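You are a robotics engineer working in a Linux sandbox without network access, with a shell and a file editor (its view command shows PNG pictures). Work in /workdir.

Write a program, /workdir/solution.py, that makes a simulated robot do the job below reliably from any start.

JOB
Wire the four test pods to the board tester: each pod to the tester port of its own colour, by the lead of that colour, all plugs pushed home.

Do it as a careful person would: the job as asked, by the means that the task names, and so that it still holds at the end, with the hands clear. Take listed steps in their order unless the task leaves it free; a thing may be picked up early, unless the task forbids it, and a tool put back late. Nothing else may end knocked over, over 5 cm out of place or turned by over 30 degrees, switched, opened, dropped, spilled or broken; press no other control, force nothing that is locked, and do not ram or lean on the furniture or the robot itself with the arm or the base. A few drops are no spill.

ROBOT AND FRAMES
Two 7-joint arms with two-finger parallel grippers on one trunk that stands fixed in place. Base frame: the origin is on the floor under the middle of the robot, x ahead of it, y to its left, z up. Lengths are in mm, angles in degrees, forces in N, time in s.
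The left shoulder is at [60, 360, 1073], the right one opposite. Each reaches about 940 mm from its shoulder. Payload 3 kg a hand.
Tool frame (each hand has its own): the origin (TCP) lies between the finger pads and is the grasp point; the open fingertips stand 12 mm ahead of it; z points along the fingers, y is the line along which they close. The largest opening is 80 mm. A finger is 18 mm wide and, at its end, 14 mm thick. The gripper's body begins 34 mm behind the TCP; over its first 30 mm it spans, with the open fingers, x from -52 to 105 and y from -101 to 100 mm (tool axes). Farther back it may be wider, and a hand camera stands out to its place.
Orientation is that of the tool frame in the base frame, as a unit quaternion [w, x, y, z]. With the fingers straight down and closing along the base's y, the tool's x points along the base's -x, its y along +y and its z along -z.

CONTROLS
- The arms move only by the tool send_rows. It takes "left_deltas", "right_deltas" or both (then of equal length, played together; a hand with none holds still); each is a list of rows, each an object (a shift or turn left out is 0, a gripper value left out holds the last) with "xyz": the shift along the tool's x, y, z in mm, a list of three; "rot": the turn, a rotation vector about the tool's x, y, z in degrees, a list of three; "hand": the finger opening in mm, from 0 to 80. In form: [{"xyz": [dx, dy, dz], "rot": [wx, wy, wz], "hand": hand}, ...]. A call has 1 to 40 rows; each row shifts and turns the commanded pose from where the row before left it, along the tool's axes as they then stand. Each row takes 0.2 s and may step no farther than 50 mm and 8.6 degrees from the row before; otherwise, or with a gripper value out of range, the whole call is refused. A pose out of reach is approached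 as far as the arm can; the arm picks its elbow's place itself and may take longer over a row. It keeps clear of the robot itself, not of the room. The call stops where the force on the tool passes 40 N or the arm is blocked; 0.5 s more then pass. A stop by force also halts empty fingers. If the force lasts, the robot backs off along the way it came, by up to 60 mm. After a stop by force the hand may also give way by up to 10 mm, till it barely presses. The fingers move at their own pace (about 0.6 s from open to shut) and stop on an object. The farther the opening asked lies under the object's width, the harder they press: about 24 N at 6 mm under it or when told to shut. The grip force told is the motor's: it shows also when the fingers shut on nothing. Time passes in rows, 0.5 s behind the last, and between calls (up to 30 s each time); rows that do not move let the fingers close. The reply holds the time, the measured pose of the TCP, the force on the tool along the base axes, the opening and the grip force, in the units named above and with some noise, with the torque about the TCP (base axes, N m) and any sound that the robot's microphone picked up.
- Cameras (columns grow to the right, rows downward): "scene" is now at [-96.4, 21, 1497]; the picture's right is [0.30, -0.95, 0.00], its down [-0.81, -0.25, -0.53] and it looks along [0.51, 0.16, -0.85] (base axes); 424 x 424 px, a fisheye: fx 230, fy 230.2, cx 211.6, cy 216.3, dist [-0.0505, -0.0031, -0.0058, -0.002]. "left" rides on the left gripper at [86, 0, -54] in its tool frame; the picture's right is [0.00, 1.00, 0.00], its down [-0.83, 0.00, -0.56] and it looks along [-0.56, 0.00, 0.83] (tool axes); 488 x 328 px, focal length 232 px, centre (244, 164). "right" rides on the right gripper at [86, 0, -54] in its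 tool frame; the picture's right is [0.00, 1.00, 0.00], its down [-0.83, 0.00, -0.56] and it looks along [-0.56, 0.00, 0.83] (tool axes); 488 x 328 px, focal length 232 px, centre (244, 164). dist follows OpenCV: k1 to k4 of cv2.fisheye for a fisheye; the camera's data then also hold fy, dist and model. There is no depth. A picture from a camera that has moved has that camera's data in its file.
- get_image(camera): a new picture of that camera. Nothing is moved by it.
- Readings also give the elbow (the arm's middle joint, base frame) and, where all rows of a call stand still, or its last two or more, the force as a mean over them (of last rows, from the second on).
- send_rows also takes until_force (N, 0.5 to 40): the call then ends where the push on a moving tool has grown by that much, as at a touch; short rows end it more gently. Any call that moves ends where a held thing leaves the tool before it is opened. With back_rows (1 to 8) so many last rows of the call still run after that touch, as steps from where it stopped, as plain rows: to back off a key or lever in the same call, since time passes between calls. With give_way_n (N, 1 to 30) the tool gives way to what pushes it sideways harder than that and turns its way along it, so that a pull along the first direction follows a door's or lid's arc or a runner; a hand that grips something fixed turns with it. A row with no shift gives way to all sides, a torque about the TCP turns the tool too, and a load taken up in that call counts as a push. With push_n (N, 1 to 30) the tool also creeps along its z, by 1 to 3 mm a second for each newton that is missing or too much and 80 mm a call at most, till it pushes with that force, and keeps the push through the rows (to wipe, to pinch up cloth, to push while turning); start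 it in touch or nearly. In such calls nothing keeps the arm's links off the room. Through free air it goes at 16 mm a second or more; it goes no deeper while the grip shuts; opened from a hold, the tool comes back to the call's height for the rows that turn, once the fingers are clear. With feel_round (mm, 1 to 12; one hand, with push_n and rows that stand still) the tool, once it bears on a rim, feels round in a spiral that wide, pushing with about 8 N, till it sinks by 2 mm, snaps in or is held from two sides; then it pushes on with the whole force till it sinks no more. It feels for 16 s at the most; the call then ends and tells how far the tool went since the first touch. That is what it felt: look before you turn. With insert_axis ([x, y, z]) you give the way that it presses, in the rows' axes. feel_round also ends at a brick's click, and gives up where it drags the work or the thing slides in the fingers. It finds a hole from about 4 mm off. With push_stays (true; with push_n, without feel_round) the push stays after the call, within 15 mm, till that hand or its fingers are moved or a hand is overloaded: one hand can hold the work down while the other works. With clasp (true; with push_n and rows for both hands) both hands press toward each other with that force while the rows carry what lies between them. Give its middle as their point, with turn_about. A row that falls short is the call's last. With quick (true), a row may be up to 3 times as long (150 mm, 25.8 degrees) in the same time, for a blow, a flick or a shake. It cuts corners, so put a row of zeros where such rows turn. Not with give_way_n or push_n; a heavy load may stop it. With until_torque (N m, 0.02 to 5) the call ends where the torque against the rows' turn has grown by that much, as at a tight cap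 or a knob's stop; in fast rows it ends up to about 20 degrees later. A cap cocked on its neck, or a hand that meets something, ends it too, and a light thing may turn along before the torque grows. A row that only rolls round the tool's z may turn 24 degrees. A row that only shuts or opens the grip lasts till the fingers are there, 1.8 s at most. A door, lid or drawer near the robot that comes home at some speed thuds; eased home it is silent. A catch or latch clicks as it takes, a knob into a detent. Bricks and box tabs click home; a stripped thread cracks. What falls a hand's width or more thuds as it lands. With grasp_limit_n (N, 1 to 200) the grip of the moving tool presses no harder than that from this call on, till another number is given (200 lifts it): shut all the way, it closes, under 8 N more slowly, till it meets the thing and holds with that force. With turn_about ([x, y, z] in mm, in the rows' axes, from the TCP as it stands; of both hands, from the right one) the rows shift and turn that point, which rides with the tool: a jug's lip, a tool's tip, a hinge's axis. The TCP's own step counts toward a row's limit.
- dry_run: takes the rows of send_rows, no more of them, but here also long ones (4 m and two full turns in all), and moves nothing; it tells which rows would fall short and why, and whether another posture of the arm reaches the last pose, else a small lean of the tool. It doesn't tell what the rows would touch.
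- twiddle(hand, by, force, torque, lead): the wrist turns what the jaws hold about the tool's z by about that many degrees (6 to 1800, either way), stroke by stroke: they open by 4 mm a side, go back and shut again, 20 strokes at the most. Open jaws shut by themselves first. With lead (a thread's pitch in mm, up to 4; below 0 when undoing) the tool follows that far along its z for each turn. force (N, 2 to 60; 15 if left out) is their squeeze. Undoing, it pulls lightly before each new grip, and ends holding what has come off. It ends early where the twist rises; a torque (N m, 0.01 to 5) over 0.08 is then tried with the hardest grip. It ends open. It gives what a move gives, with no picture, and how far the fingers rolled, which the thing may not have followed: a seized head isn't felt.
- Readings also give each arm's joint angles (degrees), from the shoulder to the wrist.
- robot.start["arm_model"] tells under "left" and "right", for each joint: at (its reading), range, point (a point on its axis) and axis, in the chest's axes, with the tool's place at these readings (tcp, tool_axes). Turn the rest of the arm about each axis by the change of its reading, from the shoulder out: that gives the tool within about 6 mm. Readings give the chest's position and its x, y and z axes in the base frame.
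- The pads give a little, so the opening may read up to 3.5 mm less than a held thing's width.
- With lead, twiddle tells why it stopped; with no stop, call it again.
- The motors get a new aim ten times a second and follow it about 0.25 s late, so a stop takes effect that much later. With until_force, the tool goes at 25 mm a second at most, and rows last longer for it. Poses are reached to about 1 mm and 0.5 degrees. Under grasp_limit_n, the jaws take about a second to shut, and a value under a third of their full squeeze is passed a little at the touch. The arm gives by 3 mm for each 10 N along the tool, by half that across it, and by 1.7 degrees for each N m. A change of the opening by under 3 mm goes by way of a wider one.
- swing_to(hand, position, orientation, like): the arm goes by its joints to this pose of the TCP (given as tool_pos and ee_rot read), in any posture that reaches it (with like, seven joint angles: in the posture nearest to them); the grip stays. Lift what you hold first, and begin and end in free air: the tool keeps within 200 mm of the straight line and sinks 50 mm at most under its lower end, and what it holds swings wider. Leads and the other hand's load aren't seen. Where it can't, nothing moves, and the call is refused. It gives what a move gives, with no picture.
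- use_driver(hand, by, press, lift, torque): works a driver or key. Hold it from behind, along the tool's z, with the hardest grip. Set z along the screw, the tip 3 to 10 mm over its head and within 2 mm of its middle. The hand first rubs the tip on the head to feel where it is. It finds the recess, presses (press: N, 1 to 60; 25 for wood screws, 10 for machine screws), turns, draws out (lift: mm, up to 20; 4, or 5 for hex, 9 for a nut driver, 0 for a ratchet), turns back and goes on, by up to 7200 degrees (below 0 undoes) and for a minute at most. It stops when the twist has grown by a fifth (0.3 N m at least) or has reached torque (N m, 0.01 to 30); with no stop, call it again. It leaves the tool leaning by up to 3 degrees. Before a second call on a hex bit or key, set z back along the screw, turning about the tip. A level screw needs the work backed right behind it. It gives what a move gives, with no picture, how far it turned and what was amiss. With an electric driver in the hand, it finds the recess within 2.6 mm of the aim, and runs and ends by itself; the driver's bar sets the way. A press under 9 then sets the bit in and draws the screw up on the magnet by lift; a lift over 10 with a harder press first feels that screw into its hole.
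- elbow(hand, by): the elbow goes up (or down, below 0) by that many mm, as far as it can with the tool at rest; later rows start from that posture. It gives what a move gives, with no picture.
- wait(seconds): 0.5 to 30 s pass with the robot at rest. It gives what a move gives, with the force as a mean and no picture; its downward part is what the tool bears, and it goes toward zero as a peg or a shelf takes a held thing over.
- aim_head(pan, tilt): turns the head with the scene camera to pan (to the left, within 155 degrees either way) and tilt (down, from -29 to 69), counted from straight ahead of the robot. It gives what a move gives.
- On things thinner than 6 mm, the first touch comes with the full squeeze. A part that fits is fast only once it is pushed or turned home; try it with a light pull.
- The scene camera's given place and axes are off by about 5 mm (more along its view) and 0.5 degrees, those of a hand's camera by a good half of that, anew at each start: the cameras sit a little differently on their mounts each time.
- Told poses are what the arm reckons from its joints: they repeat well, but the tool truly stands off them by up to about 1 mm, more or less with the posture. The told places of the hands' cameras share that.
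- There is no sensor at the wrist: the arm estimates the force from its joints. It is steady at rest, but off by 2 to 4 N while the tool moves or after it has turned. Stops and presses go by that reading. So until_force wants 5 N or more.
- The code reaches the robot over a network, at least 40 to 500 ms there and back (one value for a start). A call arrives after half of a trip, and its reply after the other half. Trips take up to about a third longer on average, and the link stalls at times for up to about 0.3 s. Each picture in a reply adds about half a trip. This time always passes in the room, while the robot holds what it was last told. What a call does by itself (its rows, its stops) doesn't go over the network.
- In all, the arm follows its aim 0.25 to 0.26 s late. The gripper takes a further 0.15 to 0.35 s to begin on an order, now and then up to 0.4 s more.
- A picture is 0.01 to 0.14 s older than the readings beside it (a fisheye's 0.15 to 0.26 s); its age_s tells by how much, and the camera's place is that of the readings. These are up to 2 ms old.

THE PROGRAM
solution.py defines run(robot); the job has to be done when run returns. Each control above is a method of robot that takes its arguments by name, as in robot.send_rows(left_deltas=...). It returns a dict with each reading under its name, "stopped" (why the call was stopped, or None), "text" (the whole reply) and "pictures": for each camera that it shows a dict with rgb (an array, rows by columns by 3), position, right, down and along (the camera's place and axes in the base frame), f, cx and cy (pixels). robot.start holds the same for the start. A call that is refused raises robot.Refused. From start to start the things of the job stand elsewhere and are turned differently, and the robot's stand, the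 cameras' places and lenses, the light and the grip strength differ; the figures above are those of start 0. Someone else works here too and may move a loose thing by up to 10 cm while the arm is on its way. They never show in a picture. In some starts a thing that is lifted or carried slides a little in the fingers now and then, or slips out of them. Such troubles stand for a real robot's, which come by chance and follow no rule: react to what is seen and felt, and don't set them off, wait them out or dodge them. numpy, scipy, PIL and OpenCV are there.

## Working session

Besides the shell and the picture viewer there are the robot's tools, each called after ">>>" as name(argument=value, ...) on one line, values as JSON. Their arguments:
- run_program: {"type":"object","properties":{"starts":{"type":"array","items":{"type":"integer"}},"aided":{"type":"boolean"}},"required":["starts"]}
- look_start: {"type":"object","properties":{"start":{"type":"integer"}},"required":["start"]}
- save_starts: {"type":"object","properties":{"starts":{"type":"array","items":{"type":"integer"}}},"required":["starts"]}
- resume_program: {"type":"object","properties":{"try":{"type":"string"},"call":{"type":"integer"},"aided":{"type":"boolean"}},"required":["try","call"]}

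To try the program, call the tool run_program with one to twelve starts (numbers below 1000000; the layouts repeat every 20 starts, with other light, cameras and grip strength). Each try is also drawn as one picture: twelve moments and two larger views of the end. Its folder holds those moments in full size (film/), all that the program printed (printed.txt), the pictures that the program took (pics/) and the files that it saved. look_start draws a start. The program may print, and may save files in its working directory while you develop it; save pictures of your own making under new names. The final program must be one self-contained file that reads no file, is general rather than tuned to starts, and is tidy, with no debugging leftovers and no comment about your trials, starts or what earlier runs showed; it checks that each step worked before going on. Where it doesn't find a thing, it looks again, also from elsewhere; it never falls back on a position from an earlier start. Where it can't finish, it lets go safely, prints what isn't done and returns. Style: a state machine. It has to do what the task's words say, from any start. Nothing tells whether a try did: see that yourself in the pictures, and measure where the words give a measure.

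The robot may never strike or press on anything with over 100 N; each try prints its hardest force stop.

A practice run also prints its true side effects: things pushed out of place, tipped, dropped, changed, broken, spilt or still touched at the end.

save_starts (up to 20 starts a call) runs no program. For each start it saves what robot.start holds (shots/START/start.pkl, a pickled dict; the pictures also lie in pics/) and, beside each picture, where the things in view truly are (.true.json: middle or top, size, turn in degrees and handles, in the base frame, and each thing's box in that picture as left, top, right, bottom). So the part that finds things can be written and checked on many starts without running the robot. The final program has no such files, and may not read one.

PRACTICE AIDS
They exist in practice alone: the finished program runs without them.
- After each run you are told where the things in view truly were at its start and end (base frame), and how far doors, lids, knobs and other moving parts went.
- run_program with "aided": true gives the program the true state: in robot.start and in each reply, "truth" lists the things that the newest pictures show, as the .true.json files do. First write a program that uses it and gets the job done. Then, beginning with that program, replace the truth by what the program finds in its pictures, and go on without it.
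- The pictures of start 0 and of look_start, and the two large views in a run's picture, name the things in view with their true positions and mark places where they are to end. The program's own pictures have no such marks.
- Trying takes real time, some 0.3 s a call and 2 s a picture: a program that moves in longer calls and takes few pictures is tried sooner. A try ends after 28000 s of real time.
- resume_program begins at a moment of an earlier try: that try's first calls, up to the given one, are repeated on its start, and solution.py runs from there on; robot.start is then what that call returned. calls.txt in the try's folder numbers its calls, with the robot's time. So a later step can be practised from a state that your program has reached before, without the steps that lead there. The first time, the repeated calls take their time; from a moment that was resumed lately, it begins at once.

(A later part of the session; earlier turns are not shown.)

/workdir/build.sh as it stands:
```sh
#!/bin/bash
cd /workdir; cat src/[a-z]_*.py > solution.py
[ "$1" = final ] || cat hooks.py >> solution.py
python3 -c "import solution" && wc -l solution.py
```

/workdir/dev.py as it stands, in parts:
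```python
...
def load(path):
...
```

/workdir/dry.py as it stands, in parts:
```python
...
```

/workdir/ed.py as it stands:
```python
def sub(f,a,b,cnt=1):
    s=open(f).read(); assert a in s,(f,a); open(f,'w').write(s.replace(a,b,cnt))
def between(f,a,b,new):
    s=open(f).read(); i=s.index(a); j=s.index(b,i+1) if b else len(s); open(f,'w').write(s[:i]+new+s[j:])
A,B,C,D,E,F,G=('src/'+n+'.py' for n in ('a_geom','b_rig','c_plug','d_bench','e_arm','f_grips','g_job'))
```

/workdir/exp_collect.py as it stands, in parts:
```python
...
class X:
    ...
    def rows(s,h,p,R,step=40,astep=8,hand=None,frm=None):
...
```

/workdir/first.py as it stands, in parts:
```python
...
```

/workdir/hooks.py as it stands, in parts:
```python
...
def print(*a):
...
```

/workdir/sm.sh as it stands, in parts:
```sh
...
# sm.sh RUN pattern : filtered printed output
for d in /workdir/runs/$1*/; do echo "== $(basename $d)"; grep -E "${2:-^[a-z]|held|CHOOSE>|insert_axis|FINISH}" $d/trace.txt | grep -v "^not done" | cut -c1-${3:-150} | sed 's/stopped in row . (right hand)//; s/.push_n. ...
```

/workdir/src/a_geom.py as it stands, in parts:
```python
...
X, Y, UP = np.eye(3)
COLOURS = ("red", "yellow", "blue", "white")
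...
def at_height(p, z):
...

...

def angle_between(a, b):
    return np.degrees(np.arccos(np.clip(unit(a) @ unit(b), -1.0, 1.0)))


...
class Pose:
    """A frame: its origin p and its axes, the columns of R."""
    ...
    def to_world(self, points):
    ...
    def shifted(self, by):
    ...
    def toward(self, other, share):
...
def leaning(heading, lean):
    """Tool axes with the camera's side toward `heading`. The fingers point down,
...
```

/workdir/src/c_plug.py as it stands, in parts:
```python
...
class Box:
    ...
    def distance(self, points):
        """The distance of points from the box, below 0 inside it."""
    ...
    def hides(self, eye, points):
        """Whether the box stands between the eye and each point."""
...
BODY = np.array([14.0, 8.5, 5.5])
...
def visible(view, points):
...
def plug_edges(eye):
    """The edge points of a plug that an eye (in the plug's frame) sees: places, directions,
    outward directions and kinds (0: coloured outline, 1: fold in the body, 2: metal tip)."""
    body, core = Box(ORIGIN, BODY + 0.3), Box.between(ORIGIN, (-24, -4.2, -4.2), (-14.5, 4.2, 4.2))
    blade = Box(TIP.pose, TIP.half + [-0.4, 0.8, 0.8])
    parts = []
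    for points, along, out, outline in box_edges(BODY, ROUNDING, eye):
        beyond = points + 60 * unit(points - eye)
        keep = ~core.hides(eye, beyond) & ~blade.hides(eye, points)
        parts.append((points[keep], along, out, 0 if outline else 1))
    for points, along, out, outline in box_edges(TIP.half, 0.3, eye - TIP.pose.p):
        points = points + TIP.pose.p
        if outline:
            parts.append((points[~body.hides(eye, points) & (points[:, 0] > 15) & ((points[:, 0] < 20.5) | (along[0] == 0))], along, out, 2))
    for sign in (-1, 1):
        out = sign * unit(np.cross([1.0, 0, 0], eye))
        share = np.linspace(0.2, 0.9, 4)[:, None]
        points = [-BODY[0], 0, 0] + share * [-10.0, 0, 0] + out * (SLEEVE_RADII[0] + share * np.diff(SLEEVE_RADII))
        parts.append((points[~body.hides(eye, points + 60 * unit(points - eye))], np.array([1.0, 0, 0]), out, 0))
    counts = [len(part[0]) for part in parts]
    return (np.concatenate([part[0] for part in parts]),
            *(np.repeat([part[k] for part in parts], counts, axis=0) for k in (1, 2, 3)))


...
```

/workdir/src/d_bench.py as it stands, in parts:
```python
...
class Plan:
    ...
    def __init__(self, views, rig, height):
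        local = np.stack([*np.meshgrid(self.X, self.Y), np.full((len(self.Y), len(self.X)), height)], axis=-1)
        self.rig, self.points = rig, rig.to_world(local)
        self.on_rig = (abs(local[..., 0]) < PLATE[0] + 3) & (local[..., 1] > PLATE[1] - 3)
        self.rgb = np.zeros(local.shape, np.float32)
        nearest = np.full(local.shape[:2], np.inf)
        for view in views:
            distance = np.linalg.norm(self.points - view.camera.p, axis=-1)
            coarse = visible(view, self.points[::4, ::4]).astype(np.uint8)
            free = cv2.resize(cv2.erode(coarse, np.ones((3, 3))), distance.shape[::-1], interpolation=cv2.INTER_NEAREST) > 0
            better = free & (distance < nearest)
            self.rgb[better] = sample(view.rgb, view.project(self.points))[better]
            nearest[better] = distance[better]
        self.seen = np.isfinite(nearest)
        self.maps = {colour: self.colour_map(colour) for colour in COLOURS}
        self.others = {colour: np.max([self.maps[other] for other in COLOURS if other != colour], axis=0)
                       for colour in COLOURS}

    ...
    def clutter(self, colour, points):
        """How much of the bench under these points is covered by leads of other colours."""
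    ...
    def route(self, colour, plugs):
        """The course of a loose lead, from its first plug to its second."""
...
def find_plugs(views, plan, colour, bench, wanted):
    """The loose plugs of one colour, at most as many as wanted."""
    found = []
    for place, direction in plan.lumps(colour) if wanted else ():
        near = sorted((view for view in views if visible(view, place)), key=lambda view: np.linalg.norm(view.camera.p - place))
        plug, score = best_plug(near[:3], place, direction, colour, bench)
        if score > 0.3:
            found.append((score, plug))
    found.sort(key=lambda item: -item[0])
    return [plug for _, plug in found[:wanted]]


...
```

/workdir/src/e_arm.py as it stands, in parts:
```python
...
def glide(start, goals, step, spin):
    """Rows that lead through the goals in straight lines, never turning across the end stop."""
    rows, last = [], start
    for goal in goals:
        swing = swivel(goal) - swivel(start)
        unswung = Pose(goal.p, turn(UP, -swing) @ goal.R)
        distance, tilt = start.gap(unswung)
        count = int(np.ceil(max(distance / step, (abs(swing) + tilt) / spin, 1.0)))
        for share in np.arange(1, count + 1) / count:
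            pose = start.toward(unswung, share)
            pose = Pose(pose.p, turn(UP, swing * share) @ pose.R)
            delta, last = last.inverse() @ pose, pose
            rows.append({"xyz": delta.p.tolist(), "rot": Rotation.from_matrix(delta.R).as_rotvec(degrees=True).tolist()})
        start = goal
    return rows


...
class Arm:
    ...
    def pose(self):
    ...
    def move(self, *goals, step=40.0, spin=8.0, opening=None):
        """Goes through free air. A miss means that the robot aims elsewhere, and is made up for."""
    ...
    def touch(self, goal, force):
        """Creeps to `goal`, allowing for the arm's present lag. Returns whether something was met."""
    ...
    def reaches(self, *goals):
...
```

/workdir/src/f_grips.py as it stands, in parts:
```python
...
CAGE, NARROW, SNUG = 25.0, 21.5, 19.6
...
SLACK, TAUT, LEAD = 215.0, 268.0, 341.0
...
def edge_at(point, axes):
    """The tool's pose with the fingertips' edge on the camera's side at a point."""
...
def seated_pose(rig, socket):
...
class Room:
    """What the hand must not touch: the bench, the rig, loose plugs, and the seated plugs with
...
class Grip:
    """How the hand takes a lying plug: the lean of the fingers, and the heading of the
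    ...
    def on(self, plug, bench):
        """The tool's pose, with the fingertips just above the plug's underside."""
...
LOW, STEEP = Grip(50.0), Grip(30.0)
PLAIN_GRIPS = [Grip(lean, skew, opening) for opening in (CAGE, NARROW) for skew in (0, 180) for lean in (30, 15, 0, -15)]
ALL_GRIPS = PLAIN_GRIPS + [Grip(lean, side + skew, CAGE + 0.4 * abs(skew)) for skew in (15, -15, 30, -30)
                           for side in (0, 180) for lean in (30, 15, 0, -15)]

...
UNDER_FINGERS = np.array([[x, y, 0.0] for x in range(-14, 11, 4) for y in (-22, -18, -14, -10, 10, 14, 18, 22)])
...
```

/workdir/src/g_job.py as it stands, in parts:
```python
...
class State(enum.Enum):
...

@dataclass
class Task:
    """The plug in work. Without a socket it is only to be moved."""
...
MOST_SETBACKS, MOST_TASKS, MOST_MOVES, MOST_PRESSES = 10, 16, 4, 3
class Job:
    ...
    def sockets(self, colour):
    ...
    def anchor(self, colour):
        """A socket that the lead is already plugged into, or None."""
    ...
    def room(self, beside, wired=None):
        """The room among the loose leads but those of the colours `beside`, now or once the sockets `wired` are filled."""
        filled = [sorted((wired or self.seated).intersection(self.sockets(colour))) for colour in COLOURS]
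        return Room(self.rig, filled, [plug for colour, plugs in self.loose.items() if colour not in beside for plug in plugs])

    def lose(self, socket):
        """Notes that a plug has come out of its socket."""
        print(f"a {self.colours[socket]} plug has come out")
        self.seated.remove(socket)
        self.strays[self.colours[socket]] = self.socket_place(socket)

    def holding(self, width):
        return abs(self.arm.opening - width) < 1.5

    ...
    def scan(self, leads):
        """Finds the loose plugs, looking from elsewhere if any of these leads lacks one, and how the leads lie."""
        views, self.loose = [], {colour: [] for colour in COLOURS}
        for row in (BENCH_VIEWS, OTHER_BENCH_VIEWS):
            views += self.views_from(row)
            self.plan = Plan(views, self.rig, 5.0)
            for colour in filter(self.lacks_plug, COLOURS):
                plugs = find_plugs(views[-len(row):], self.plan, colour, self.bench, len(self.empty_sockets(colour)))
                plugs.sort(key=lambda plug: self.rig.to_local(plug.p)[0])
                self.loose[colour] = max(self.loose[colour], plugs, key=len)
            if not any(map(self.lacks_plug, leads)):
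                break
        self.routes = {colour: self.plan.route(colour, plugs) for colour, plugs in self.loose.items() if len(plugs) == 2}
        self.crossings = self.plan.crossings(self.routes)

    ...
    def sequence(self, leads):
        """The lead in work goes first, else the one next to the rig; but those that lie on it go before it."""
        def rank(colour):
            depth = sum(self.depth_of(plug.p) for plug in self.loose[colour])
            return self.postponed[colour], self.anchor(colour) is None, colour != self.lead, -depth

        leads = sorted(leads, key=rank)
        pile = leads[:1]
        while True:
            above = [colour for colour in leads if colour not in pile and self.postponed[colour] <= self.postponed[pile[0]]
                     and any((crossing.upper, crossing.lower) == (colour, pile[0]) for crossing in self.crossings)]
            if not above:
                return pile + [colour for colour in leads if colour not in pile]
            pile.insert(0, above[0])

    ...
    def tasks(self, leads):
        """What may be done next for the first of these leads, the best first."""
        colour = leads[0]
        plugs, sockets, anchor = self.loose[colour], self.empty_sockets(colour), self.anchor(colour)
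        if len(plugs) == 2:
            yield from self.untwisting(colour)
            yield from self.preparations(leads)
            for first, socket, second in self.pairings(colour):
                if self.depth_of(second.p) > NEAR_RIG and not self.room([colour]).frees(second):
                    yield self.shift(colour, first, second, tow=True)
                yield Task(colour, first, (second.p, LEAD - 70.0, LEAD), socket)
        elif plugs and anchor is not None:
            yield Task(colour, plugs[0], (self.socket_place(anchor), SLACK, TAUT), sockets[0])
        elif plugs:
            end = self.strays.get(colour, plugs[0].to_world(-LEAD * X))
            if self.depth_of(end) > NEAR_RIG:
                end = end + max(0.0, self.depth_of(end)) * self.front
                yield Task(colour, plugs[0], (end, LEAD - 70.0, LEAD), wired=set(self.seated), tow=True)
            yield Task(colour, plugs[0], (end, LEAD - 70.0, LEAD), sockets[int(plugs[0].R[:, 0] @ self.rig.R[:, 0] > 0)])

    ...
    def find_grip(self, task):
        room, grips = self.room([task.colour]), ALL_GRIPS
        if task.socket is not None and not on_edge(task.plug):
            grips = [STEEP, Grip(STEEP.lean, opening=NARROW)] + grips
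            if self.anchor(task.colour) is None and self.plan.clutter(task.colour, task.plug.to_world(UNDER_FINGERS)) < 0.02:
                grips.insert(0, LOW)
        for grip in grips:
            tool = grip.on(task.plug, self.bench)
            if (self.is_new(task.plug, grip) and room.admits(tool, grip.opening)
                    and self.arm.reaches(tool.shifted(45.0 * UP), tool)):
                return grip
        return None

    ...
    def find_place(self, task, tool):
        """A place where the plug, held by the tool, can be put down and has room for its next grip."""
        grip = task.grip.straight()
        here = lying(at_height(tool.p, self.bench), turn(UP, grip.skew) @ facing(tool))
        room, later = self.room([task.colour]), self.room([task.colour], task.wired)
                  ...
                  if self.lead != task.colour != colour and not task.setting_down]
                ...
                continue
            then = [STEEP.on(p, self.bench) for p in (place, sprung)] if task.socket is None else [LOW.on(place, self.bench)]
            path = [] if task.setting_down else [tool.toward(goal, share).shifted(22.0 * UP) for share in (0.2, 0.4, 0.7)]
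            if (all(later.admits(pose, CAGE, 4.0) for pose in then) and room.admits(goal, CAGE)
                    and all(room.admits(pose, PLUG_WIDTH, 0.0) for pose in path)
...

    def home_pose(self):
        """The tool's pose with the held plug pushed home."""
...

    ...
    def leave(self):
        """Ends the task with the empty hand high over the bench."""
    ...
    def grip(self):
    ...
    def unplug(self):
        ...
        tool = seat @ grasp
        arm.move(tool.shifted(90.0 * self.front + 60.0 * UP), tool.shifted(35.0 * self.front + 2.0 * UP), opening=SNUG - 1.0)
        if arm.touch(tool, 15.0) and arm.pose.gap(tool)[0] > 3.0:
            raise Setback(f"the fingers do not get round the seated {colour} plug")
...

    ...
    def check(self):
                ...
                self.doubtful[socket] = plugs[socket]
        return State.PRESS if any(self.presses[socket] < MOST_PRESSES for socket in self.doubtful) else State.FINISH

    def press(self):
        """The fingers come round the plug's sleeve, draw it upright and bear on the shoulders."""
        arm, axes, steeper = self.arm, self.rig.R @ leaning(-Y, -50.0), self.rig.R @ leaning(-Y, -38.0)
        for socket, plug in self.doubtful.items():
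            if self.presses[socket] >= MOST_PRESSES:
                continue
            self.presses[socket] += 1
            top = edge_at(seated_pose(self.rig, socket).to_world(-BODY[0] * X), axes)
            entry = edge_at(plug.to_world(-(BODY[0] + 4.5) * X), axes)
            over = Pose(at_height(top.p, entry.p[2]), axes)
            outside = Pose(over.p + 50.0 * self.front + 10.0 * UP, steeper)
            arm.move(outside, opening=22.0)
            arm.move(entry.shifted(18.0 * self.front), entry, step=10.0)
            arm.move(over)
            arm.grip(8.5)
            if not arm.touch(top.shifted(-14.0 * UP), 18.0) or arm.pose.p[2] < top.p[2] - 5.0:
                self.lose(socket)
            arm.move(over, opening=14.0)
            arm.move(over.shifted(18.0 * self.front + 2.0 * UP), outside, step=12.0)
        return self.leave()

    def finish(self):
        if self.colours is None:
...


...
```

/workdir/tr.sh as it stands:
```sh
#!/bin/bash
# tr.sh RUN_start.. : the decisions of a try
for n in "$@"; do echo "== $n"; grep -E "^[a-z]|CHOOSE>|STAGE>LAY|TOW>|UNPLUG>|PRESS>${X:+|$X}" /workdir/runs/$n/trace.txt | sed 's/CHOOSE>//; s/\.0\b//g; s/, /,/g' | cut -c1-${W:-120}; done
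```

>>> run_program(starts=[207,200,208,209,210,211,212,213])

```text
start 207: the program ran to its end; ended at 633 s after 395 calls; force stops 0; side effects: none; picture: runs/046_start207/film.png
truly, at the start (base frame, mm): white lead middle [484.0, -97.0, 763.0]; white plug middle [610.0, -212.0, 765.0], turned -133.0 degrees; red lead middle [587.0, -90.0, 763.0]; red plug middle [499.0, 55.0, 768.0], turned -158.0 degrees; red plug middle [702.0, -215.0, 765.0], turned -135.0 degrees; yellow lead middle [481.0, 0.0, 763.0]; yellow plug middle [347.0, 106.0, 765.0], turned -128.0 degrees; yellow plug middle [614.0, -105.0, 766.0], turned -130.0 degrees; blue lead middle [512.0, 26.0, 763.0]; blue plug middle [378.0, 131.0, 765.0], turned -128.0 degrees; blue plug middle [645.0, -80.0, 765.0], turned -128.0 degrees; hand brush middle [686.0, 234.0, 799.0], turned 143.0 degrees; reject bin middle [919.0, 396.0, 800.0], turned 132.0 degrees
truly, at the end (base frame, mm): white lead middle [687.0, 10.0, 870.0]; white plug middle [605.0, 52.0, 803.0], turned -45.0 degrees; white plug middle [723.0, -77.0, 797.0], turned 135.0 degrees; red lead middle [529.0, 158.0, 874.0]; red plug middle [454.0, 192.0, 797.0], turned -44.0 degrees; red plug middle [582.0, 74.0, 803.0], turned 135.0 degrees; yellow lead middle [588.0, 114.0, 865.0]; yellow plug middle [494.0, 151.0, 797.0], turned -45.0 degrees; yellow plug middle [628.0, 30.0, 803.0], turned 135.0 degrees; blue lead middle [642.0, 51.0, 868.0]; blue plug middle [560.0, 98.0, 803.0], turned -45.0 degrees; blue plug middle [681.0, -36.0, 797.0], turned 135.0 degrees; hand brush middle [686.0, 234.0, 799.0], turned 143.0 degrees

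start 200: the program ran to its end; ended at 561 s after 385 calls; force stops 0; side effects: none; picture: runs/046_start200/film.png
truly, at the start (base frame, mm): white lead middle [390.0, 85.0, 763.0]; white plug middle [271.0, 208.0, 765.0], turned -136.0 degrees; white plug middle [508.0, -38.0, 765.0], turned -136.0 degrees; red lead middle [434.0, 125.0, 763.0]; red plug middle [326.0, 257.0, 765.0], turned -141.0 degrees; red plug middle [541.0, -8.0, 765.0], turned -141.0 degrees; yellow lead middle [573.0, 58.0, 763.0]; yellow plug middle [445.0, 171.0, 766.0], turned -132.0 degrees; yellow plug middle [701.0, -55.0, 765.0], turned -132.0 degrees; blue lead middle [482.0, 147.0, 763.0]; blue plug middle [368.0, 274.0, 765.0], turned -138.0 degrees; blue plug middle [592.0, 17.0, 765.0], turned -143.0 degrees; hand brush middle [650.0, 340.0, 799.0], turned 143.0 degrees
truly, at the end (base frame, mm): white lead middle [638.0, 94.0, 866.0]; white plug middle [570.0, 158.0, 803.0], turned -45.0 degrees; white plug middle [686.0, 29.0, 797.0], turned 135.0 degrees; red lead middle [494.0, 264.0, 875.0]; red plug middle [418.0, 298.0, 797.0], turned -45.0 degrees; red plug middle [548.0, 182.0, 803.0], turned 135.0 degrees; yellow lead middle [550.0, 216.0, 870.0]; yellow plug middle [459.0, 257.0, 797.0], turned -45.0 degrees; yellow plug middle [593.0, 136.0, 803.0], turned 134.0 degrees; blue lead middle [600.0, 160.0, 865.0]; blue plug middle [525.0, 204.0, 802.0], turned -45.0 degrees; blue plug middle [645.0, 70.0, 797.0], turned 135.0 degrees; hand brush middle [650.0, 340.0, 799.0], turned 143.0 degrees

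start 208: the program ran to its end; ended at 665 s after 392 calls; force stops 0; side effects: none; picture: runs/046_start208/film.png
truly, at the start (base frame, mm): white lead middle [601.0, -64.0, 763.0]; white plug middle [487.0, 62.0, 765.0], turned -138.0 degrees; white plug middle [716.0, -191.0, 765.0], turned -138.0 degrees; red lead middle [653.0, -47.0, 763.0]; red plug middle [533.0, 74.0, 765.0], turned -135.0 degrees; red plug middle [772.0, -169.0, 765.0], turned -135.0 degrees; yellow lead middle [740.0, -47.0, 764.0]; yellow plug middle [622.0, 74.0, 766.0], turned -135.0 degrees; yellow plug middle [858.0, -169.0, 765.0], turned -137.0 degrees; blue lead middle [667.0, 54.0, 763.0]; blue plug middle [538.0, 162.0, 765.0], turned -125.0 degrees; blue plug middle [789.0, -65.0, 765.0], turned -138.0 degrees; hand brush middle [827.0, 234.0, 799.0], turned 143.0 degrees
truly, at the end (base frame, mm): white lead middle [822.0, 2.0, 878.0]; white plug middle [747.0, 52.0, 802.0], turned -45.0 degrees; white plug middle [863.0, -77.0, 797.0], turned 136.0 degrees; red lead middle [668.0, 154.0, 876.0]; red plug middle [595.0, 192.0, 796.0], turned -45.0 degrees; red plug middle [724.0, 75.0, 803.0], turned 135.0 degrees; yellow lead middle [717.0, 113.0, 872.0]; yellow plug middle [635.0, 151.0, 797.0], turned -45.0 degrees; yellow plug middle [769.0, 30.0, 803.0], turned 135.0 degrees; blue lead middle [776.0, 50.0, 872.0]; blue plug middle [702.0, 98.0, 803.0], turned -45.0 degrees; blue plug middle [823.0, -36.0, 797.0], turned 136.0 degrees; hand brush middle [827.0, 234.0, 799.0], turned 143.0 degrees

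start 209: the program ran to its end; ended at 496 s after 291 calls; force stops 0; side effects: none; picture: runs/046_start209/film.png
truly, at the start (base frame, mm): white lead middle [580.0, -97.0, 764.0]; white plug middle [432.0, -14.0, 766.0], turned -118.0 degrees; white plug middle [721.0, -192.0, 765.0], turned -126.0 degrees; red lead middle [460.0, -10.0, 763.0]; red plug middle [568.0, -142.0, 767.0], turned -141.0 degrees; yellow lead middle [523.0, -68.0, 763.0]; yellow plug middle [624.0, -204.0, 765.0], turned -148.0 degrees; blue lead middle [516.0, 19.0, 763.0]; blue plug middle [645.0, -93.0, 765.0], turned -132.0 degrees; hand brush middle [686.0, 234.0, 799.0], turned 143.0 degrees
truly, at the end (base frame, mm): white lead middle [684.0, 4.0, 876.0]; white plug middle [605.0, 52.0, 803.0], turned -44.0 degrees; white plug middle [722.0, -77.0, 797.0], turned 135.0 degrees; red lead middle [519.0, 151.0, 878.0]; red plug middle [453.0, 191.0, 797.0], turned -45.0 degrees; red plug middle [582.0, 75.0, 803.0], turned 135.0 degrees; yellow lead middle [569.0, 114.0, 874.0]; yellow plug middle [494.0, 151.0, 797.0], turned -45.0 degrees; yellow plug middle [629.0, 30.0, 803.0], turned 135.0 degrees; blue lead middle [640.0, 51.0, 872.0]; blue plug middle [560.0, 97.0, 803.0], turned -45.0 degrees; blue plug middle [681.0, -36.0, 797.0], turned 135.0 degrees; hand brush middle [686.0, 234.0, 799.0], turned 143.0 degrees

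start 210: the program ran to its end; ended at 743 s after 483 calls; force stops 0; side effects: none; picture: runs/046_start210/film.png
truly, at the start (base frame, mm): white lead middle [458.0, -70.0, 763.0]; white plug middle [341.0, 54.0, 765.0], turned -137.0 degrees; white plug middle [575.0, -194.0, 765.0], turned -137.0 degrees; red lead middle [512.0, -65.0, 763.0]; red plug middle [396.0, 60.0, 765.0], turned -137.0 degrees; red plug middle [627.0, -191.0, 765.0], turned -137.0 degrees; yellow lead middle [595.0, -63.0, 763.0]; yellow plug middle [510.0, 85.0, 765.0], turned -155.0 degrees; yellow plug middle [696.0, -199.0, 765.0], turned -142.0 degrees; blue lead middle [486.0, 44.0, 763.0]; blue plug middle [611.0, -70.0, 766.0], turned -130.0 degrees; hand brush middle [686.0, 234.0, 799.0], turned 143.0 degrees
truly, at the end (base frame, mm): white lead middle [680.0, 0.0, 879.0]; white plug middle [605.0, 52.0, 803.0], turned -45.0 degrees; white plug middle [722.0, -77.0, 797.0], turned 136.0 degrees; red lead middle [511.0, 154.0, 878.0]; red plug middle [453.0, 191.0, 797.0], turned -44.0 degrees; red plug middle [581.0, 77.0, 804.0], turned 135.0 degrees; yellow lead middle [580.0, 114.0, 871.0]; yellow plug middle [628.0, 30.0, 803.0], turned -45.0 degrees; yellow plug middle [494.0, 151.0, 797.0], turned 136.0 degrees; blue lead middle [643.0, 53.0, 871.0]; blue plug middle [559.0, 98.0, 803.0], turned -46.0 degrees; blue plug middle [682.0, -35.0, 797.0], turned 135.0 degrees; hand brush middle [686.0, 234.0, 799.0], turned 143.0 degrees
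insert: the red plug has not snapped in
press: a move ended early: right hand out of reach, approached as far as the arm can
press: a move ended early: right hand out of reach, approached as far as the arm can
press: a move ended early: right hand out of reach, approached as far as the arm can
press: a move ended early: right hand out of reach, approached as far as the arm can
not done: the plug in the red port of the tester does not look pushed home

start 211: the program ran to its end; ended at 573 s after 319 calls; force stops 0; side effects: none; picture: runs/046_start211/film.png
truly, at the start (base frame, mm): white lead middle [626.0, -132.0, 763.0]; white plug middle [497.0, -22.0, 765.0], turned -130.0 degrees; white plug middle [756.0, -243.0, 765.0], turned -130.0 degrees; red lead middle [583.0, -63.0, 763.0]; red plug middle [457.0, 53.0, 765.0], turned -133.0 degrees; red plug middle [708.0, -179.0, 765.0], turned -133.0 degrees; yellow lead middle [669.0, -90.0, 763.0]; yellow plug middle [541.0, 23.0, 765.0], turned -132.0 degrees; yellow plug middle [797.0, -203.0, 765.0], turned -132.0 degrees; blue lead middle [627.0, -2.0, 763.0]; blue plug middle [505.0, 117.0, 765.0], turned -134.0 degrees; blue plug middle [749.0, -122.0, 765.0], turned -134.0 degrees; hand brush middle [792.0, 198.0, 799.0], turned 143.0 degrees
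truly, at the end (base frame, mm): white lead middle [787.0, -31.0, 877.0]; white plug middle [711.0, 17.0, 803.0], turned -46.0 degrees; white plug middle [828.0, -113.0, 797.0], turned 136.0 degrees; red lead middle [627.0, 118.0, 877.0]; red plug middle [559.0, 156.0, 797.0], turned -45.0 degrees; red plug middle [689.0, 40.0, 803.0], turned 135.0 degrees; yellow lead middle [676.0, 77.0, 874.0]; yellow plug middle [600.0, 116.0, 797.0], turned -45.0 degrees; yellow plug middle [734.0, -6.0, 802.0], turned 135.0 degrees; blue lead middle [744.0, 12.0, 874.0]; blue plug middle [666.0, 62.0, 803.0], turned -45.0 degrees; blue plug middle [787.0, -72.0, 797.0], turned 135.0 degrees; hand brush middle [792.0, 198.0, 799.0], turned 143.0 degrees

start 212: the program ran to its end; ended at 565 s after 331 calls; force stops 0; side effects: none; picture: runs/046_start212/film.png
truly, at the start (base frame, mm): white lead middle [525.0, -80.0, 763.0]; white plug middle [645.0, -201.0, 765.0], turned -135.0 degrees; red lead middle [616.0, -94.0, 763.0]; red plug middle [488.0, 20.0, 765.0], turned -132.0 degrees; red plug middle [743.0, -207.0, 765.0], turned -132.0 degrees; yellow lead middle [720.0, -93.0, 763.0]; yellow plug middle [607.0, 34.0, 765.0], turned -148.0 degrees; yellow plug middle [851.0, -202.0, 765.0], turned -130.0 degrees; blue lead middle [611.0, -25.0, 763.0]; blue plug middle [478.0, 82.0, 765.0], turned -130.0 degrees; blue plug middle [740.0, -137.0, 765.0], turned -132.0 degrees; hand brush middle [792.0, 198.0, 799.0], turned 143.0 degrees
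truly, at the end (base frame, mm): white lead middle [792.0, -37.0, 870.0]; white plug middle [711.0, 17.0, 802.0], turned -45.0 degrees; white plug middle [828.0, -113.0, 797.0], turned 135.0 degrees; red lead middle [633.0, 118.0, 876.0]; red plug middle [560.0, 156.0, 797.0], turned -45.0 degrees; red plug middle [689.0, 39.0, 803.0], turned 135.0 degrees; yellow lead middle [682.0, 80.0, 870.0]; yellow plug middle [600.0, 115.0, 796.0], turned -45.0 degrees; yellow plug middle [734.0, -6.0, 802.0], turned 135.0 degrees; blue lead middle [747.0, 19.0, 868.0]; blue plug middle [667.0, 63.0, 803.0], turned -45.0 degrees; blue plug middle [787.0, -72.0, 797.0], turned 135.0 degrees; hand brush middle [792.0, 198.0, 799.0], turned 143.0 degrees

start 213: the program ran to its end; ended at 654 s after 345 calls; force stops 0; side effects: none; picture: runs/046_start213/film.png
truly, at the start (base frame, mm): white lead middle [601.0, -122.0, 763.0]; white plug middle [474.0, -9.0, 765.0], turned -132.0 degrees; white plug middle [729.0, -236.0, 765.0], turned -132.0 degrees; red lead middle [538.0, -5.0, 763.0]; red plug middle [417.0, 116.0, 765.0], turned -135.0 degrees; red plug middle [659.0, -125.0, 765.0], turned -135.0 degrees; yellow lead middle [672.0, -42.0, 763.0]; yellow plug middle [544.0, 71.0, 765.0], turned -132.0 degrees; yellow plug middle [799.0, -156.0, 765.0], turned -132.0 degrees; blue lead middle [602.0, 47.0, 763.0]; blue plug middle [481.0, 167.0, 765.0], turned -135.0 degrees; blue plug middle [724.0, -73.0, 765.0], turned -135.0 degrees; hand brush middle [756.0, 234.0, 799.0], turned 143.0 degrees
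truly, at the end (base frame, mm): white lead middle [754.0, -24.0, 848.0]; white plug middle [676.0, 52.0, 803.0], turned -45.0 degrees; white plug middle [793.0, -78.0, 797.0], turned 137.0 degrees; red lead middle [591.0, 152.0, 878.0]; red plug middle [524.0, 192.0, 797.0], turned -45.0 degrees; red plug middle [654.0, 75.0, 803.0], turned 134.0 degrees; yellow lead middle [639.0, 113.0, 872.0]; yellow plug middle [565.0, 150.0, 797.0], turned -45.0 degrees; yellow plug middle [699.0, 30.0, 802.0], turned 136.0 degrees; blue lead middle [711.0, 47.0, 874.0]; blue plug middle [630.0, 98.0, 803.0], turned -46.0 degrees; blue plug middle [752.0, -36.0, 796.0], turned 135.0 degrees; hand brush middle [756.0, 234.0, 799.0], turned 143.0 degrees
```

```bash
cd /workdir && cp -r src bak/src_046; ./tr.sh 046_start210 | head -30; awk '/CHOOSE>CHECK/{f=1} f' runs/046_start210/trace.txt | grep -E "seat (red -16|yellow 48|white 16)|^[a-z]|#.*\[" | sed 's/\.0\b//g; s/, /,/g; s/stopped in row//' | cut -c1-110 | head -24; cat > t3.py <<'E'
import pickle,numpy as np,sys
st,log=pickle.load(open('runs/046_start210/log.pkl','rb'))
print(np.round(st['arm_model']['right']['range']).tolist())
for i in range(int(sys.argv[1]),int(sys.argv[2])):
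    n,k,o,p=log[i-1]
    if 'right_joint angles' in o: print(i,o['right_tool_pos'],o['right_joint angles'],o['right_elbow'],[k for k in o if 'reach' in k][:1])
E
```

```text
== 046_start210
GRIP #26 p12 t38 blue None [106.4,-74.3,5.9] [96,-4,1] (30,0) prep
GRIP #43 p16 t66 blue 2 [-177.6,-82.3,4.8] [-90,-0,-3] (30,0) 
GRIP #72 p23 t115 blue 6 [201.5,-53.4,5] [70,-3,2] (30,0) 
GRIP #101 p30 t169 yellow None [258.4,-105,5.2] [85,-4,2] (30,0) towprep
TOW>STAGE #108 p31 t188 
GRIP #120 p34 t204 yellow None [-21.2,-133,5.8] [-173,-3,0] (30,0) prep
GRIP #137 p38 t234 yellow 1 [252.9,-171.4,5.4] [125,-4,-2] (30,0) 
GRIP #166 p45 t283 yellow 5 [126.2,-59.3,5.3] [76,-3,4] (30,165) 
GRIP #183 p49 t310 yellow 5 [92.9,-128.6,6.1] [53,-1,-1] (30,0) 
GRIP #212 p56 t354 red None [-137.1,-134.6,5] [-101,0,-2] (30,0) prep
GRIP #229 p60 t377 red 3 [152.1,-145,5.4] [80,-3,2] (30,0) 
GRIP #258 p67 t420 red 0 [-189.5,-121.6,5] [-35,-1,-2] (30,0) 
insert: the red plug has not snapped in
GRIP #299 p75 t503 red 0 [-227.4,-163.4,5.3] [-42,-1,-1] (30,0) 
GRIP #328 p82 t551 white 4 [-172.9,-177.2,5] [-91,0,2] (50,0) 
GRIP #351 p89 t587 white 7 [169.7,-179.4,4.8] [25,-1,2] (30,0) 
CHECK #373 p93 t621 
press: a move ended early: right hand out of reach,approached as far as the arm can
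PRESS>RECOVER #387 p98 t636 
CHECK #392 p98 t641 
press: a move ended early: right hand out of reach,approached as far as the arm can
PRESS>RECOVER #406 p103 t656 
CHECK #411 p103 t661 
press: a move ended early: right hand out of reach,approached as far as the arm can
PRESS>RECOVER #425 p108 t677 
CHECK #430 p108 t682 
press: a move ended early: right hand out of reach,approached as far as the arm can
PRESS>RECOVER #444 p113 t698 
CHECK #449 p113 t703 
   seat red -16 score 0.36 up -0 off [-1.8,-0.4] tilt [6.5,3.8] []
   seat white 16 score 0.39 up -0.7 off [0.3,0.1] tilt [-0.5,0.5] []
   seat yellow 48 score 0.4 up 0.9 off [2.8,-0.6] tilt [-8,-1.3] []
   #387 [] at [-48.9,-18.6,78.6] off [0.7,-24.1,3.6] F [-0,-1,-0] w 21.4  right hand out of reach,approached a
press: a move ended early: right hand out of reach,approached as far as the arm can
   #390 [] at [-48.5,-22.6,80] off [0.4,17.4,-1.6] F [-1,-1,-0] w 27.7  right hand out of reach,approached as 
   #391 [] at [-48,-27.8,82.5] off [0.4,54.8,-12.5] F [-1,-1,-0] w 27.7  right hand out of reach,approached as
   seat red -16 score 0.35 up -0.1 off [-1.8,-0.9] tilt [6.4,2.9] []
   seat white 16 score 0.39 up -0.8 off [0.3,-0.1] tilt [-0.9,0.1] []
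   seat yellow 48 score 0.4 up 0.9 off [2.8,-0.2] tilt [-7.6,-1.6] []
   #406 [] at [-20,-16.4,76.1] off [-0.2,-23.5,1] F [1,-1,-0] w 21.8  right hand out of reach,approached as fa
press: a move ended early: right hand out of reach,approached as far as the arm can
   #409 [] at [-19.5,-21,78.2] off [0.5,19,-0.9] F [1,-1,-0] w 27.7  right hand out of reach,approached as far
   #410 [] at [-19.8,-25.9,80.5] off [-0.3,55,-14.5] F [1,-1,-1] w 27.7  right hand out of reach,approached as
   seat red -16 score 0.37 up 0.2 off [-1.7,-0.5] tilt [6.6,3.2] []
   seat white 16 score 0.39 up -0.5 off [0.3,0.1] tilt [-0.9,-0.3] []
   seat yellow 48 score 0.42 up 1.2 off [2.7,-0.1] tilt [-8.2,-2.4] []
   #425 [] at [-19.5,-17.1,77.3] off [0.4,-23.9,2] F [-0,-1,0] w 22.4  right hand out of reach,approached as f
press: a move ended early: right hand out of reach,approached as far as the arm can
   #428 [] at [-19.9,-24.8,78.6] off [-0.4,15.2,-1.7] F [-0,-0,0] w 28.4  right hand out of reach,approached a
   #429 [] at [-19.6,-29.2,81.1] off [0.3,55.6,-13.9] F [0,0,0] w 28.4  right hand out of reach,approached as 
   seat red -16 score 0.36 up 0.1 off [-1.7,-0.2] tilt [6.6,3] []
   seat white 16 score 0.39 up -0.6 off [0.1,0.3] tilt [-1,1.3] []
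   seat yellow 48 score 0.41 up 1 off [2.6,-0.5] tilt [-8.2,-2.1] []
```

```bash
cd /workdir && python3 t3.py 366 393 | cut -c1-150; python3 t3.py 445 483 | awk 'NR%3==0' | cut -c1-150; grep -B16 "insert: the red" runs/046_start210/trace.txt | cut -c1-150
```

```text
[[-164.0, 164.0], [-99.0, 99.0], [-164.0, 164.0], [6.0, 174.0], [-164.0, 164.0], [-33.0, 179.0], [-209.0, 119.0]]
366 [715.3, -84.8, 828.5] [-6.6, 48.5, 36.4, 108.2, 37.5, -8.3, -73.1] [345.3, -344.0, 1232.1] []
368 [715.6, -85.3, 815.4] [-7.0, 50.7, 36.9, 107.5, 36.6, -9.4, -73.7] [350.0, -346.0, 1222.1] []
369 [716.5, -85.6, 812.9] [-7.1, 51.2, 36.9, 107.2, 36.2, -9.5, -73.6] [352.0, -346.0, 1220.0] []
370 [715.0, -85.6, 803.1] [-10.7, 54.9, 40.9, 107.5, 33.1, -12.8, -75.3] [358.9, -362.1, 1203.9] []
371 [715.0, -85.6, 803.2] [-10.8, 54.9, 41.0, 107.5, 33.0, -12.8, -75.3] [358.9, -362.1, 1203.9] []
372 [695.3, -106.0, 805.9] [-16.9, 54.2, 45.1, 113.6, 31.2, -15.5, -76.1] [354.9, -388.0, 1211.1] []
373 [652.8, -148.2, 853.9] [-30.4, 45.5, 54.0, 128.1, 29.9, -16.5, -74.9] [318.2, -434.0, 1260.2] []
374 [652.7, -148.3, 859.2] [-30.6, 44.6, 54.2, 128.3, 30.1, -15.9, -74.5] [315.0, -433.0, 1264.0] []
375 [652.7, -148.3, 859.2] [-30.6, 44.6, 54.2, 128.3, 30.1, -15.9, -74.5] [315.0, -433.0, 1264.0] []
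376 [664.2, -107.4, 857.5] [15.6, 30.4, 9.0, 118.1, 30.4, 10.0, -51.4] [278.1, -286.0, 1303.9] []
378 [604.0, -47.6, 857.8] [24.4, 27.2, 8.3, 124.6, 30.4, 4.7, -43.6] [252.8, -258.9, 1317.1] []
380 [543.9, 12.4, 858.2] [37.5, 25.3, 3.7, 128.6, 29.2, 1.3, -33.4] [222.9, -228.0, 1322.9] []
382 [483.8, 72.7, 858.0] [54.6, 25.1, -4.9, 129.9, 27.5, 0.1, -21.7] [186.9, -194.0, 1323.9] []
384 [423.7, 132.6, 858.4] [73.0, 26.8, -15.2, 128.7, 25.7, 1.1, -9.6] [143.1, -161.9, 1319.1] []
386 [523.1, 59.4, 845.1] [29.7, 32.9, 15.2, 130.7, 13.3, -21.5, -19.3] [257.1, -223.0, 1295.0] []
387 [540.0, 79.5, 838.5] [32.5, 39.6, 10.8, 126.4, 3.1, -32.6, -10.3] [273.9, -205.0, 1265.1] ['right hand out of reach, approached as far as the arm 
388 [540.0, 79.3, 838.4] [32.5, 39.7, 10.8, 126.4, 3.1, -32.6, -10.3] [273.9, -205.0, 1265.1] []
389 [540.0, 79.3, 838.4] [32.5, 39.7, 10.8, 126.4, 3.1, -32.6, -10.3] [273.9, -205.0, 1265.1] []
390 [537.5, 76.4, 839.9] [32.3, 39.1, 10.9, 127.3, 3.0, -33.0, -10.3] [273.1, -207.0, 1267.1] ['right hand out of reach, approached as far as the arm 
391 [534.1, 72.4, 842.4] [31.6, 38.2, 11.4, 128.5, 2.5, -32.8, -9.8] [272.0, -211.1, 1271.0] ['right hand out of reach, approached as far as the arm c
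392 [534.3, 72.7, 899.3] [30.8, 29.2, 12.3, 131.7, 3.0, -26.9, -8.9] [244.1, -229.9, 1309.9] []
446 [562.3, 60.4, 837.0] [20.4, 42.2, 21.4, 125.3, 6.5, -32.9, -21.4] [302.1, -238.0, 1255.9] []
449 [553.1, 50.4, 900.1] [22.6, 29.7, 17.5, 131.8, 1.5, -26.9, -12.3] [258.0, -251.0, 1309.0] []
452 [422.8, 132.3, 858.4] [74.6, 27.0, -16.6, 128.7, 26.1, 1.3, -9.9] [140.1, -160.0, 1318.9] []
458 [603.0, -47.5, 858.8] [23.6, 27.0, 8.9, 125.3, 26.7, 4.2, -40.8] [253.0, -262.0, 1318.1] []
463 [628.3, 24.2, 836.4] [-2.9, 53.6, 43.4, 118.0, 17.2, -31.2, -52.1] [352.1, -317.9, 1212.0] []
466 [626.2, 28.5, 830.8] [-2.1, 54.8, 43.0, 117.5, 16.2, -32.5, -51.6] [355.0, -315.0, 1206.1] []
469 [589.6, -7.2, 899.8] [5.0, 28.3, 33.7, 128.9, 29.5, -12.2, -46.1] [264.8, -295.9, 1319.0] []
472 [663.2, -107.1, 857.7] [10.5, 30.6, 13.7, 119.2, 22.1, 8.4, -45.5] [283.0, -299.0, 1304.0] []
478 [483.2, 73.0, 857.8] [52.8, 25.0, -3.9, 130.7, 20.9, -0.8, -16.5] [190.0, -197.2, 1325.0] []
   #262 ['until_force'] at [-188.2, -119.0, 18.4] off [0.4, 0.3, -1.0] F [0.0, -1.0, 0.0] w 25.4  
GRIP>STAGE #263 p68 t430 
   #266 ['until_force'] at [-218.0, -158.9, 18.5] off [0.2, -0.1, -1.0] F [-1.0, -0.0, -1.0] w 16.2  
STAGE>TILT #266 p68 t434 red 0 [-220.0, -160.0, 5.5] [-64.0, 0.0, 0.0] (30.0, 0.0) 
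TILT>CARRY #269 p68 t438 
   held p69 [0.57] tcp in plug [-6.3, 0.8, 10.6] lean 49.4 w 16.2 
   held p70 [0.51] tcp in plug [-10.6, 1.0, 10.8] lean 49.5 w 16.2 
   aside -0.34
CARRY>INSERT #273 p70 t446 
   held p71 [0.42] tcp in plug [-8.6, 1.0, 10.7] lean 49.1 w 16.2 
   #276 ['until_force'] at [-189.5, -10.3, 53.8] off [-0.5, 0.9, 3.9] F [0.0, -1.0, 1.0] w 16.2  stopped in row 3 TOUCH
   #277 ['push_n', 'feel_round', 'insert_axis'] at [-191.2, -9.9, 52.3] off  F [-3.0, -0.0, 7.0] w 16.2  
INSERT>INSERT #278 p71 t468 
   held p72 [0.35] tcp in plug [-10.3, 0.9, 11.0] lean 49.2 w 16.2 
   #282 ['until_force'] at [-190.0, -10.8, 52.3] off [-0.5, 0.3, 0.7] F [-0.0, -0.0, 2.0] w 16.2  
   #283 ['push_n', 'feel_round', 'insert_axis'] at [-190.9, -18.4, 46.4] off  F [-1.0, -1.0, 3.0] w 16.2  stopped in row 2 (right hand): sank
insert: the red plug has not snapped in
```

```bash
cd /workdir && cat > p4.py <<'E'
from ed import *
between(G,"    def press(self):","    def finish(self):",'''    def press(self):
        """The fingers come round the plug's sleeve, draw it upright and bear on the shoulders."""
        arm = self.arm
        socket = min(self.doubtful, key=lambda socket: self.presses[socket])
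        plug = self.doubtful.pop(socket)
        self.presses[socket] += 1
        shoulders = seated_pose(self.rig, socket).to_world(-BODY[0] * X)
        outside = edge_at(shoulders + 50.0 * self.front + 15.0 * UP, self.rig.R @ leaning(-Y, -36.0))
        arm.move(outside, opening=22.0)
        axes = self.rig.R @ leaning(-Y, self.pressing_lean(shoulders + 18.0 * self.front))
        top, entry = edge_at(shoulders, axes), edge_at(plug.to_world(-(BODY[0] + 4.5) * X), axes)
        over = Pose(at_height(top.p, entry.p[2]), axes)
        arm.move(entry.shifted(18.0 * self.front), entry, step=10.0)
        arm.move(over)
        arm.grip(8.5)
        if not arm.touch(top.shifted(-14.0 * UP), 18.0) or arm.pose.p[2] < top.p[2] - 5.0:
            self.lose(socket)
        arm.move(over, opening=14.0)
        arm.move(over.shifted(18.0 * self.front + 2.0 * UP), outside, step=12.0)
        return State.PRESS if self.may_press() else self.leave()

''')
sub(G,"return State.PRESS if any(self.presses[socket] < MOST_PRESSES for socket in self.doubtful) else State.FINISH","return State.PRESS if self.may_press() else State.FINISH")
sub(G,'''    def holding(self, width):''','''    def may_press(self):
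        return any(self.presses[socket] < MOST_PRESSES for socket in self.doubtful)

    def holding(self, width):''')
sub(G,'''    def home_pose(self):''','''    def pressing_lean(self, point):
        """The more the fingers lean, the better they clear the neighbouring cables; the wrist sets the limit."""
        for lean in (-50.0, -47.0, -44.0, -41.0):
            if self.arm.reaches(edge_at(point, self.rig.R @ leaning(-Y, lean - 1.5))):
                return lean
        return -38.0

    def home_pose(self):''')
between(A,"def angle_between(","@dataclass","")
sub(C,'''            parts.append((points[~body.hides(eye, points) & (points[:, 0] > 15) & ((points[:, 0] < 20.5) | (along[0] == 0))], along, out, 2))''',
'''            keep = ~body.hides(eye, points) & (points[:, 0] > 15) & ((points[:, 0] < 20.5) | (along[0] == 0))
            parts.append((points[keep], along, out, 2))''')
sub(D,'''            coarse = visible(view, self.points[::4, ::4]).astype(np.uint8)
            free = cv2.resize(cv2.erode(coarse, np.ones((3, 3))), distance.shape[::-1], interpolation=cv2.INTER_NEAREST) > 0''',
'''            coarse = cv2.erode(visible(view, self.points[::4, ::4]).astype(np.uint8), np.ones((3, 3)))
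            free = cv2.resize(coarse, distance.shape[::-1], interpolation=cv2.INTER_NEAREST) > 0''')
sub(D,'''        near = sorted((view for view in views if visible(view, place)), key=lambda view: np.linalg.norm(view.camera.p - place))''',
'''        near = [view for view in views if visible(view, place)]
        near.sort(key=lambda view: np.linalg.norm(view.camera.p - place))''')
sub(E,'''            rows.append({"xyz": delta.p.tolist(), "rot": Rotation.from_matrix(delta.R).as_rotvec(degrees=True).tolist()})''',
'''            rotation = Rotation.from_matrix(delta.R).as_rotvec(degrees=True)
            rows.append({"xyz": delta.p.tolist(), "rot": rotation.tolist()})''')
sub(F,'''PLAIN_GRIPS = [Grip(lean, skew, opening) for opening in (CAGE, NARROW) for skew in (0, 180) for lean in (30, 15, 0, -15)]''',
'''LEANS = (30, 15, 0, -15)
PLAIN_GRIPS = [Grip(lean, skew, opening) for opening in (CAGE, NARROW) for skew in (0, 180) for lean in LEANS]''')
sub(F,"for side in (0, 180) for lean in (30, 15, 0, -15)]","for side in (0, 180) for lean in LEANS]")
between(G,'''        """The room among the loose leads''',"    def lose(",'''        """The room among the loose leads but those of the colours `beside`,
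        now or once the sockets `wired` are filled."""
        filled = [sorted((wired or self.seated).intersection(self.sockets(colour))) for colour in COLOURS]
        loose = [plug for colour in COLOURS if colour not in beside for plug in self.loose[colour]]
        return Room(self.rig, filled, loose)

''')
sub(G,'''        self.routes = {colour: self.plan.route(colour, plugs) for colour, plugs in self.loose.items() if len(plugs) == 2}''',
'''        self.routes = {colour: self.plan.route(colour, plugs)
                       for colour, plugs in self.loose.items() if len(plugs) == 2}''')
sub(G,'''            above = [colour for colour in leads if colour not in pile and self.postponed[colour] <= self.postponed[pile[0]]
                     and any((crossing.upper, crossing.lower) == (colour, pile[0]) for crossing in self.crossings)]
''','''            uppers = {crossing.upper for crossing in self.crossings if crossing.lower == pile[0]} - set(pile)
            above = [colour for colour in leads
                     if colour in uppers and self.postponed[colour] <= self.postponed[pile[0]]]
''')
sub(G,'''            yield Task(colour, plugs[0], (end, LEAD - 70.0, LEAD), sockets[int(plugs[0].R[:, 0] @ self.rig.R[:, 0] > 0)])''',
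'''            points_right = plugs[0].R[:, 0] @ self.rig.R[:, 0] > 0
            yield Task(colour, plugs[0], (end, LEAD - 70.0, LEAD), sockets[int(points_right)])''')
sub(G,'''            if self.anchor(task.colour) is None and self.plan.clutter(task.colour, task.plug.to_world(UNDER_FINGERS)) < 0.02:''',
'''            clutter = self.plan.clutter(task.colour, task.plug.to_world(UNDER_FINGERS))
            if self.anchor(task.colour) is None and clutter < 0.02:''')
sub(G,'''            then = [STEEP.on(p, self.bench) for p in (place, sprung)] if task.socket is None else [LOW.on(place, self.bench)]
            path = [] if task.setting_down else [tool.toward(goal, share).shifted(22.0 * UP) for share in (0.2, 0.4, 0.7)]
''','''            then = [(STEEP, place), (STEEP, sprung)] if task.socket is None else [(LOW, place)]
            then = [next_grip.on(plug, self.bench) for next_grip, plug in then]
            path = [tool.toward(goal, share).shifted(22.0 * UP) for share in (0.2, 0.4, 0.7) if not task.setting_down]
''')
sub(G,'''        arm.move(tool.shifted(90.0 * self.front + 60.0 * UP), tool.shifted(35.0 * self.front + 2.0 * UP), opening=SNUG - 1.0)''',
'''        arm.move(tool.shifted(90.0 * self.front + 60.0 * UP), tool.shifted(35.0 * self.front + 2.0 * UP),
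                 opening=SNUG - 1.0)''')
E
python3 p4.py && ./build.sh && awk 'length>120 {print FILENAME":"FNR": "$0}' src/*.py; python3 dry.py 0 3 7 10; ./tr.sh 046_start2{07,08,09,13} | grep -vE "^GRIP.*\((30|50),0\) $"
```

```text
1636 solution.py
0 ['y>b'] ybrw GRIP yellow None [-81,-70] (30, 0) prep   -> [-124,-128] 4s
3 ['y>b', 'b>y'] byrw GRIP blue None [117,-61] (30, 0) prep yellow  -> [104,-128] 5s
7 ['r>b', 'y>r'] ybrw PUSH red None [-62,-63]  prep   push [-17.0, -41.0, 0.0] 7s
10 ['b>y'] byrw GRIP blue None [106,-74] (30, 0) prep   -> [164,-64] 4s
== 046_start207
PUSH #28 p12 t41 red None [-61,-63.1,7.1] [-112,-1,9]  prep
PUSH #65 p23 t109 yellow 5 [120.9,-86.2,5.6] [62,-1,2]  
GRIP #108 p34 t181 blue 2 [-201.5,-95.7,4.5] [-84,-0,-4] (15,0) 
GRIP #125 p38 t208 blue None [135,-55.8,5.9] [92,-3,2] (15,0) prep
GRIP #142 p42 t234 blue 2 [-162.3,-110.7,4.7] [-82,-0,-3] (0,0) 
GRIP #217 p60 t360 red None [-98.2,-111.1,5.5] [-72,1,-2] (15,0) prep
GRIP #234 p64 t384 red 3 [166.5,-106.4,6.1] [91,-1,2] (-15,0) 
CHECK #354 p93 t579 
PRESS>CHOOSE #381 p98 t616 
CHECK #381 p98 t616 
== 046_start208
GRIP #26 p12 t43 blue None [128.5,-44,5] [88,-3,1] (15,0) prep
GRIP #72 p23 t128 blue 6 [134.6,-95.7,4.4] [41,0,-1] (15,0) 
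GRIP #118 p34 t206 yellow None [-87.9,-63.8,4.8] [-89,0,-1] (0,0) prep
GRIP #135 p38 t236 yellow 5 [192,-68.8,5.2] [91,-2,3] (15,-15) 
GRIP #210 p56 t367 red None [-153.6,-126.7,4.7] [-87,-1,-2] (30,0) prep
CHECK #330 p85 t577 
PRESS>CHOOSE #357 p90 t617 
CHECK #357 p90 t617 
PRESS>CHOOSE #378 p95 t646 
CHECK #378 p95 t646 
== 046_start209
CHECK #250 p66 t438 
PRESS>CHOOSE #277 p71 t477 
CHECK #277 p71 t477 
== 046_start213
GRIP #26 p12 t48 blue None [138.4,-45.7,5.4] [91,-3,1] (15,0) prep
GRIP #101 p30 t198 yellow None [-90.6,-70.6,4.8] [-87,-0,-2] (0,0) prep
GRIP #118 p34 t230 yellow 5 [191.2,-54.8,5.7] [93,-1,2] (0,0) 
CHECK #304 p81 t589 
PRESS>CHOOSE #331 p86 t633 
CHECK #331 p86 t633 
```

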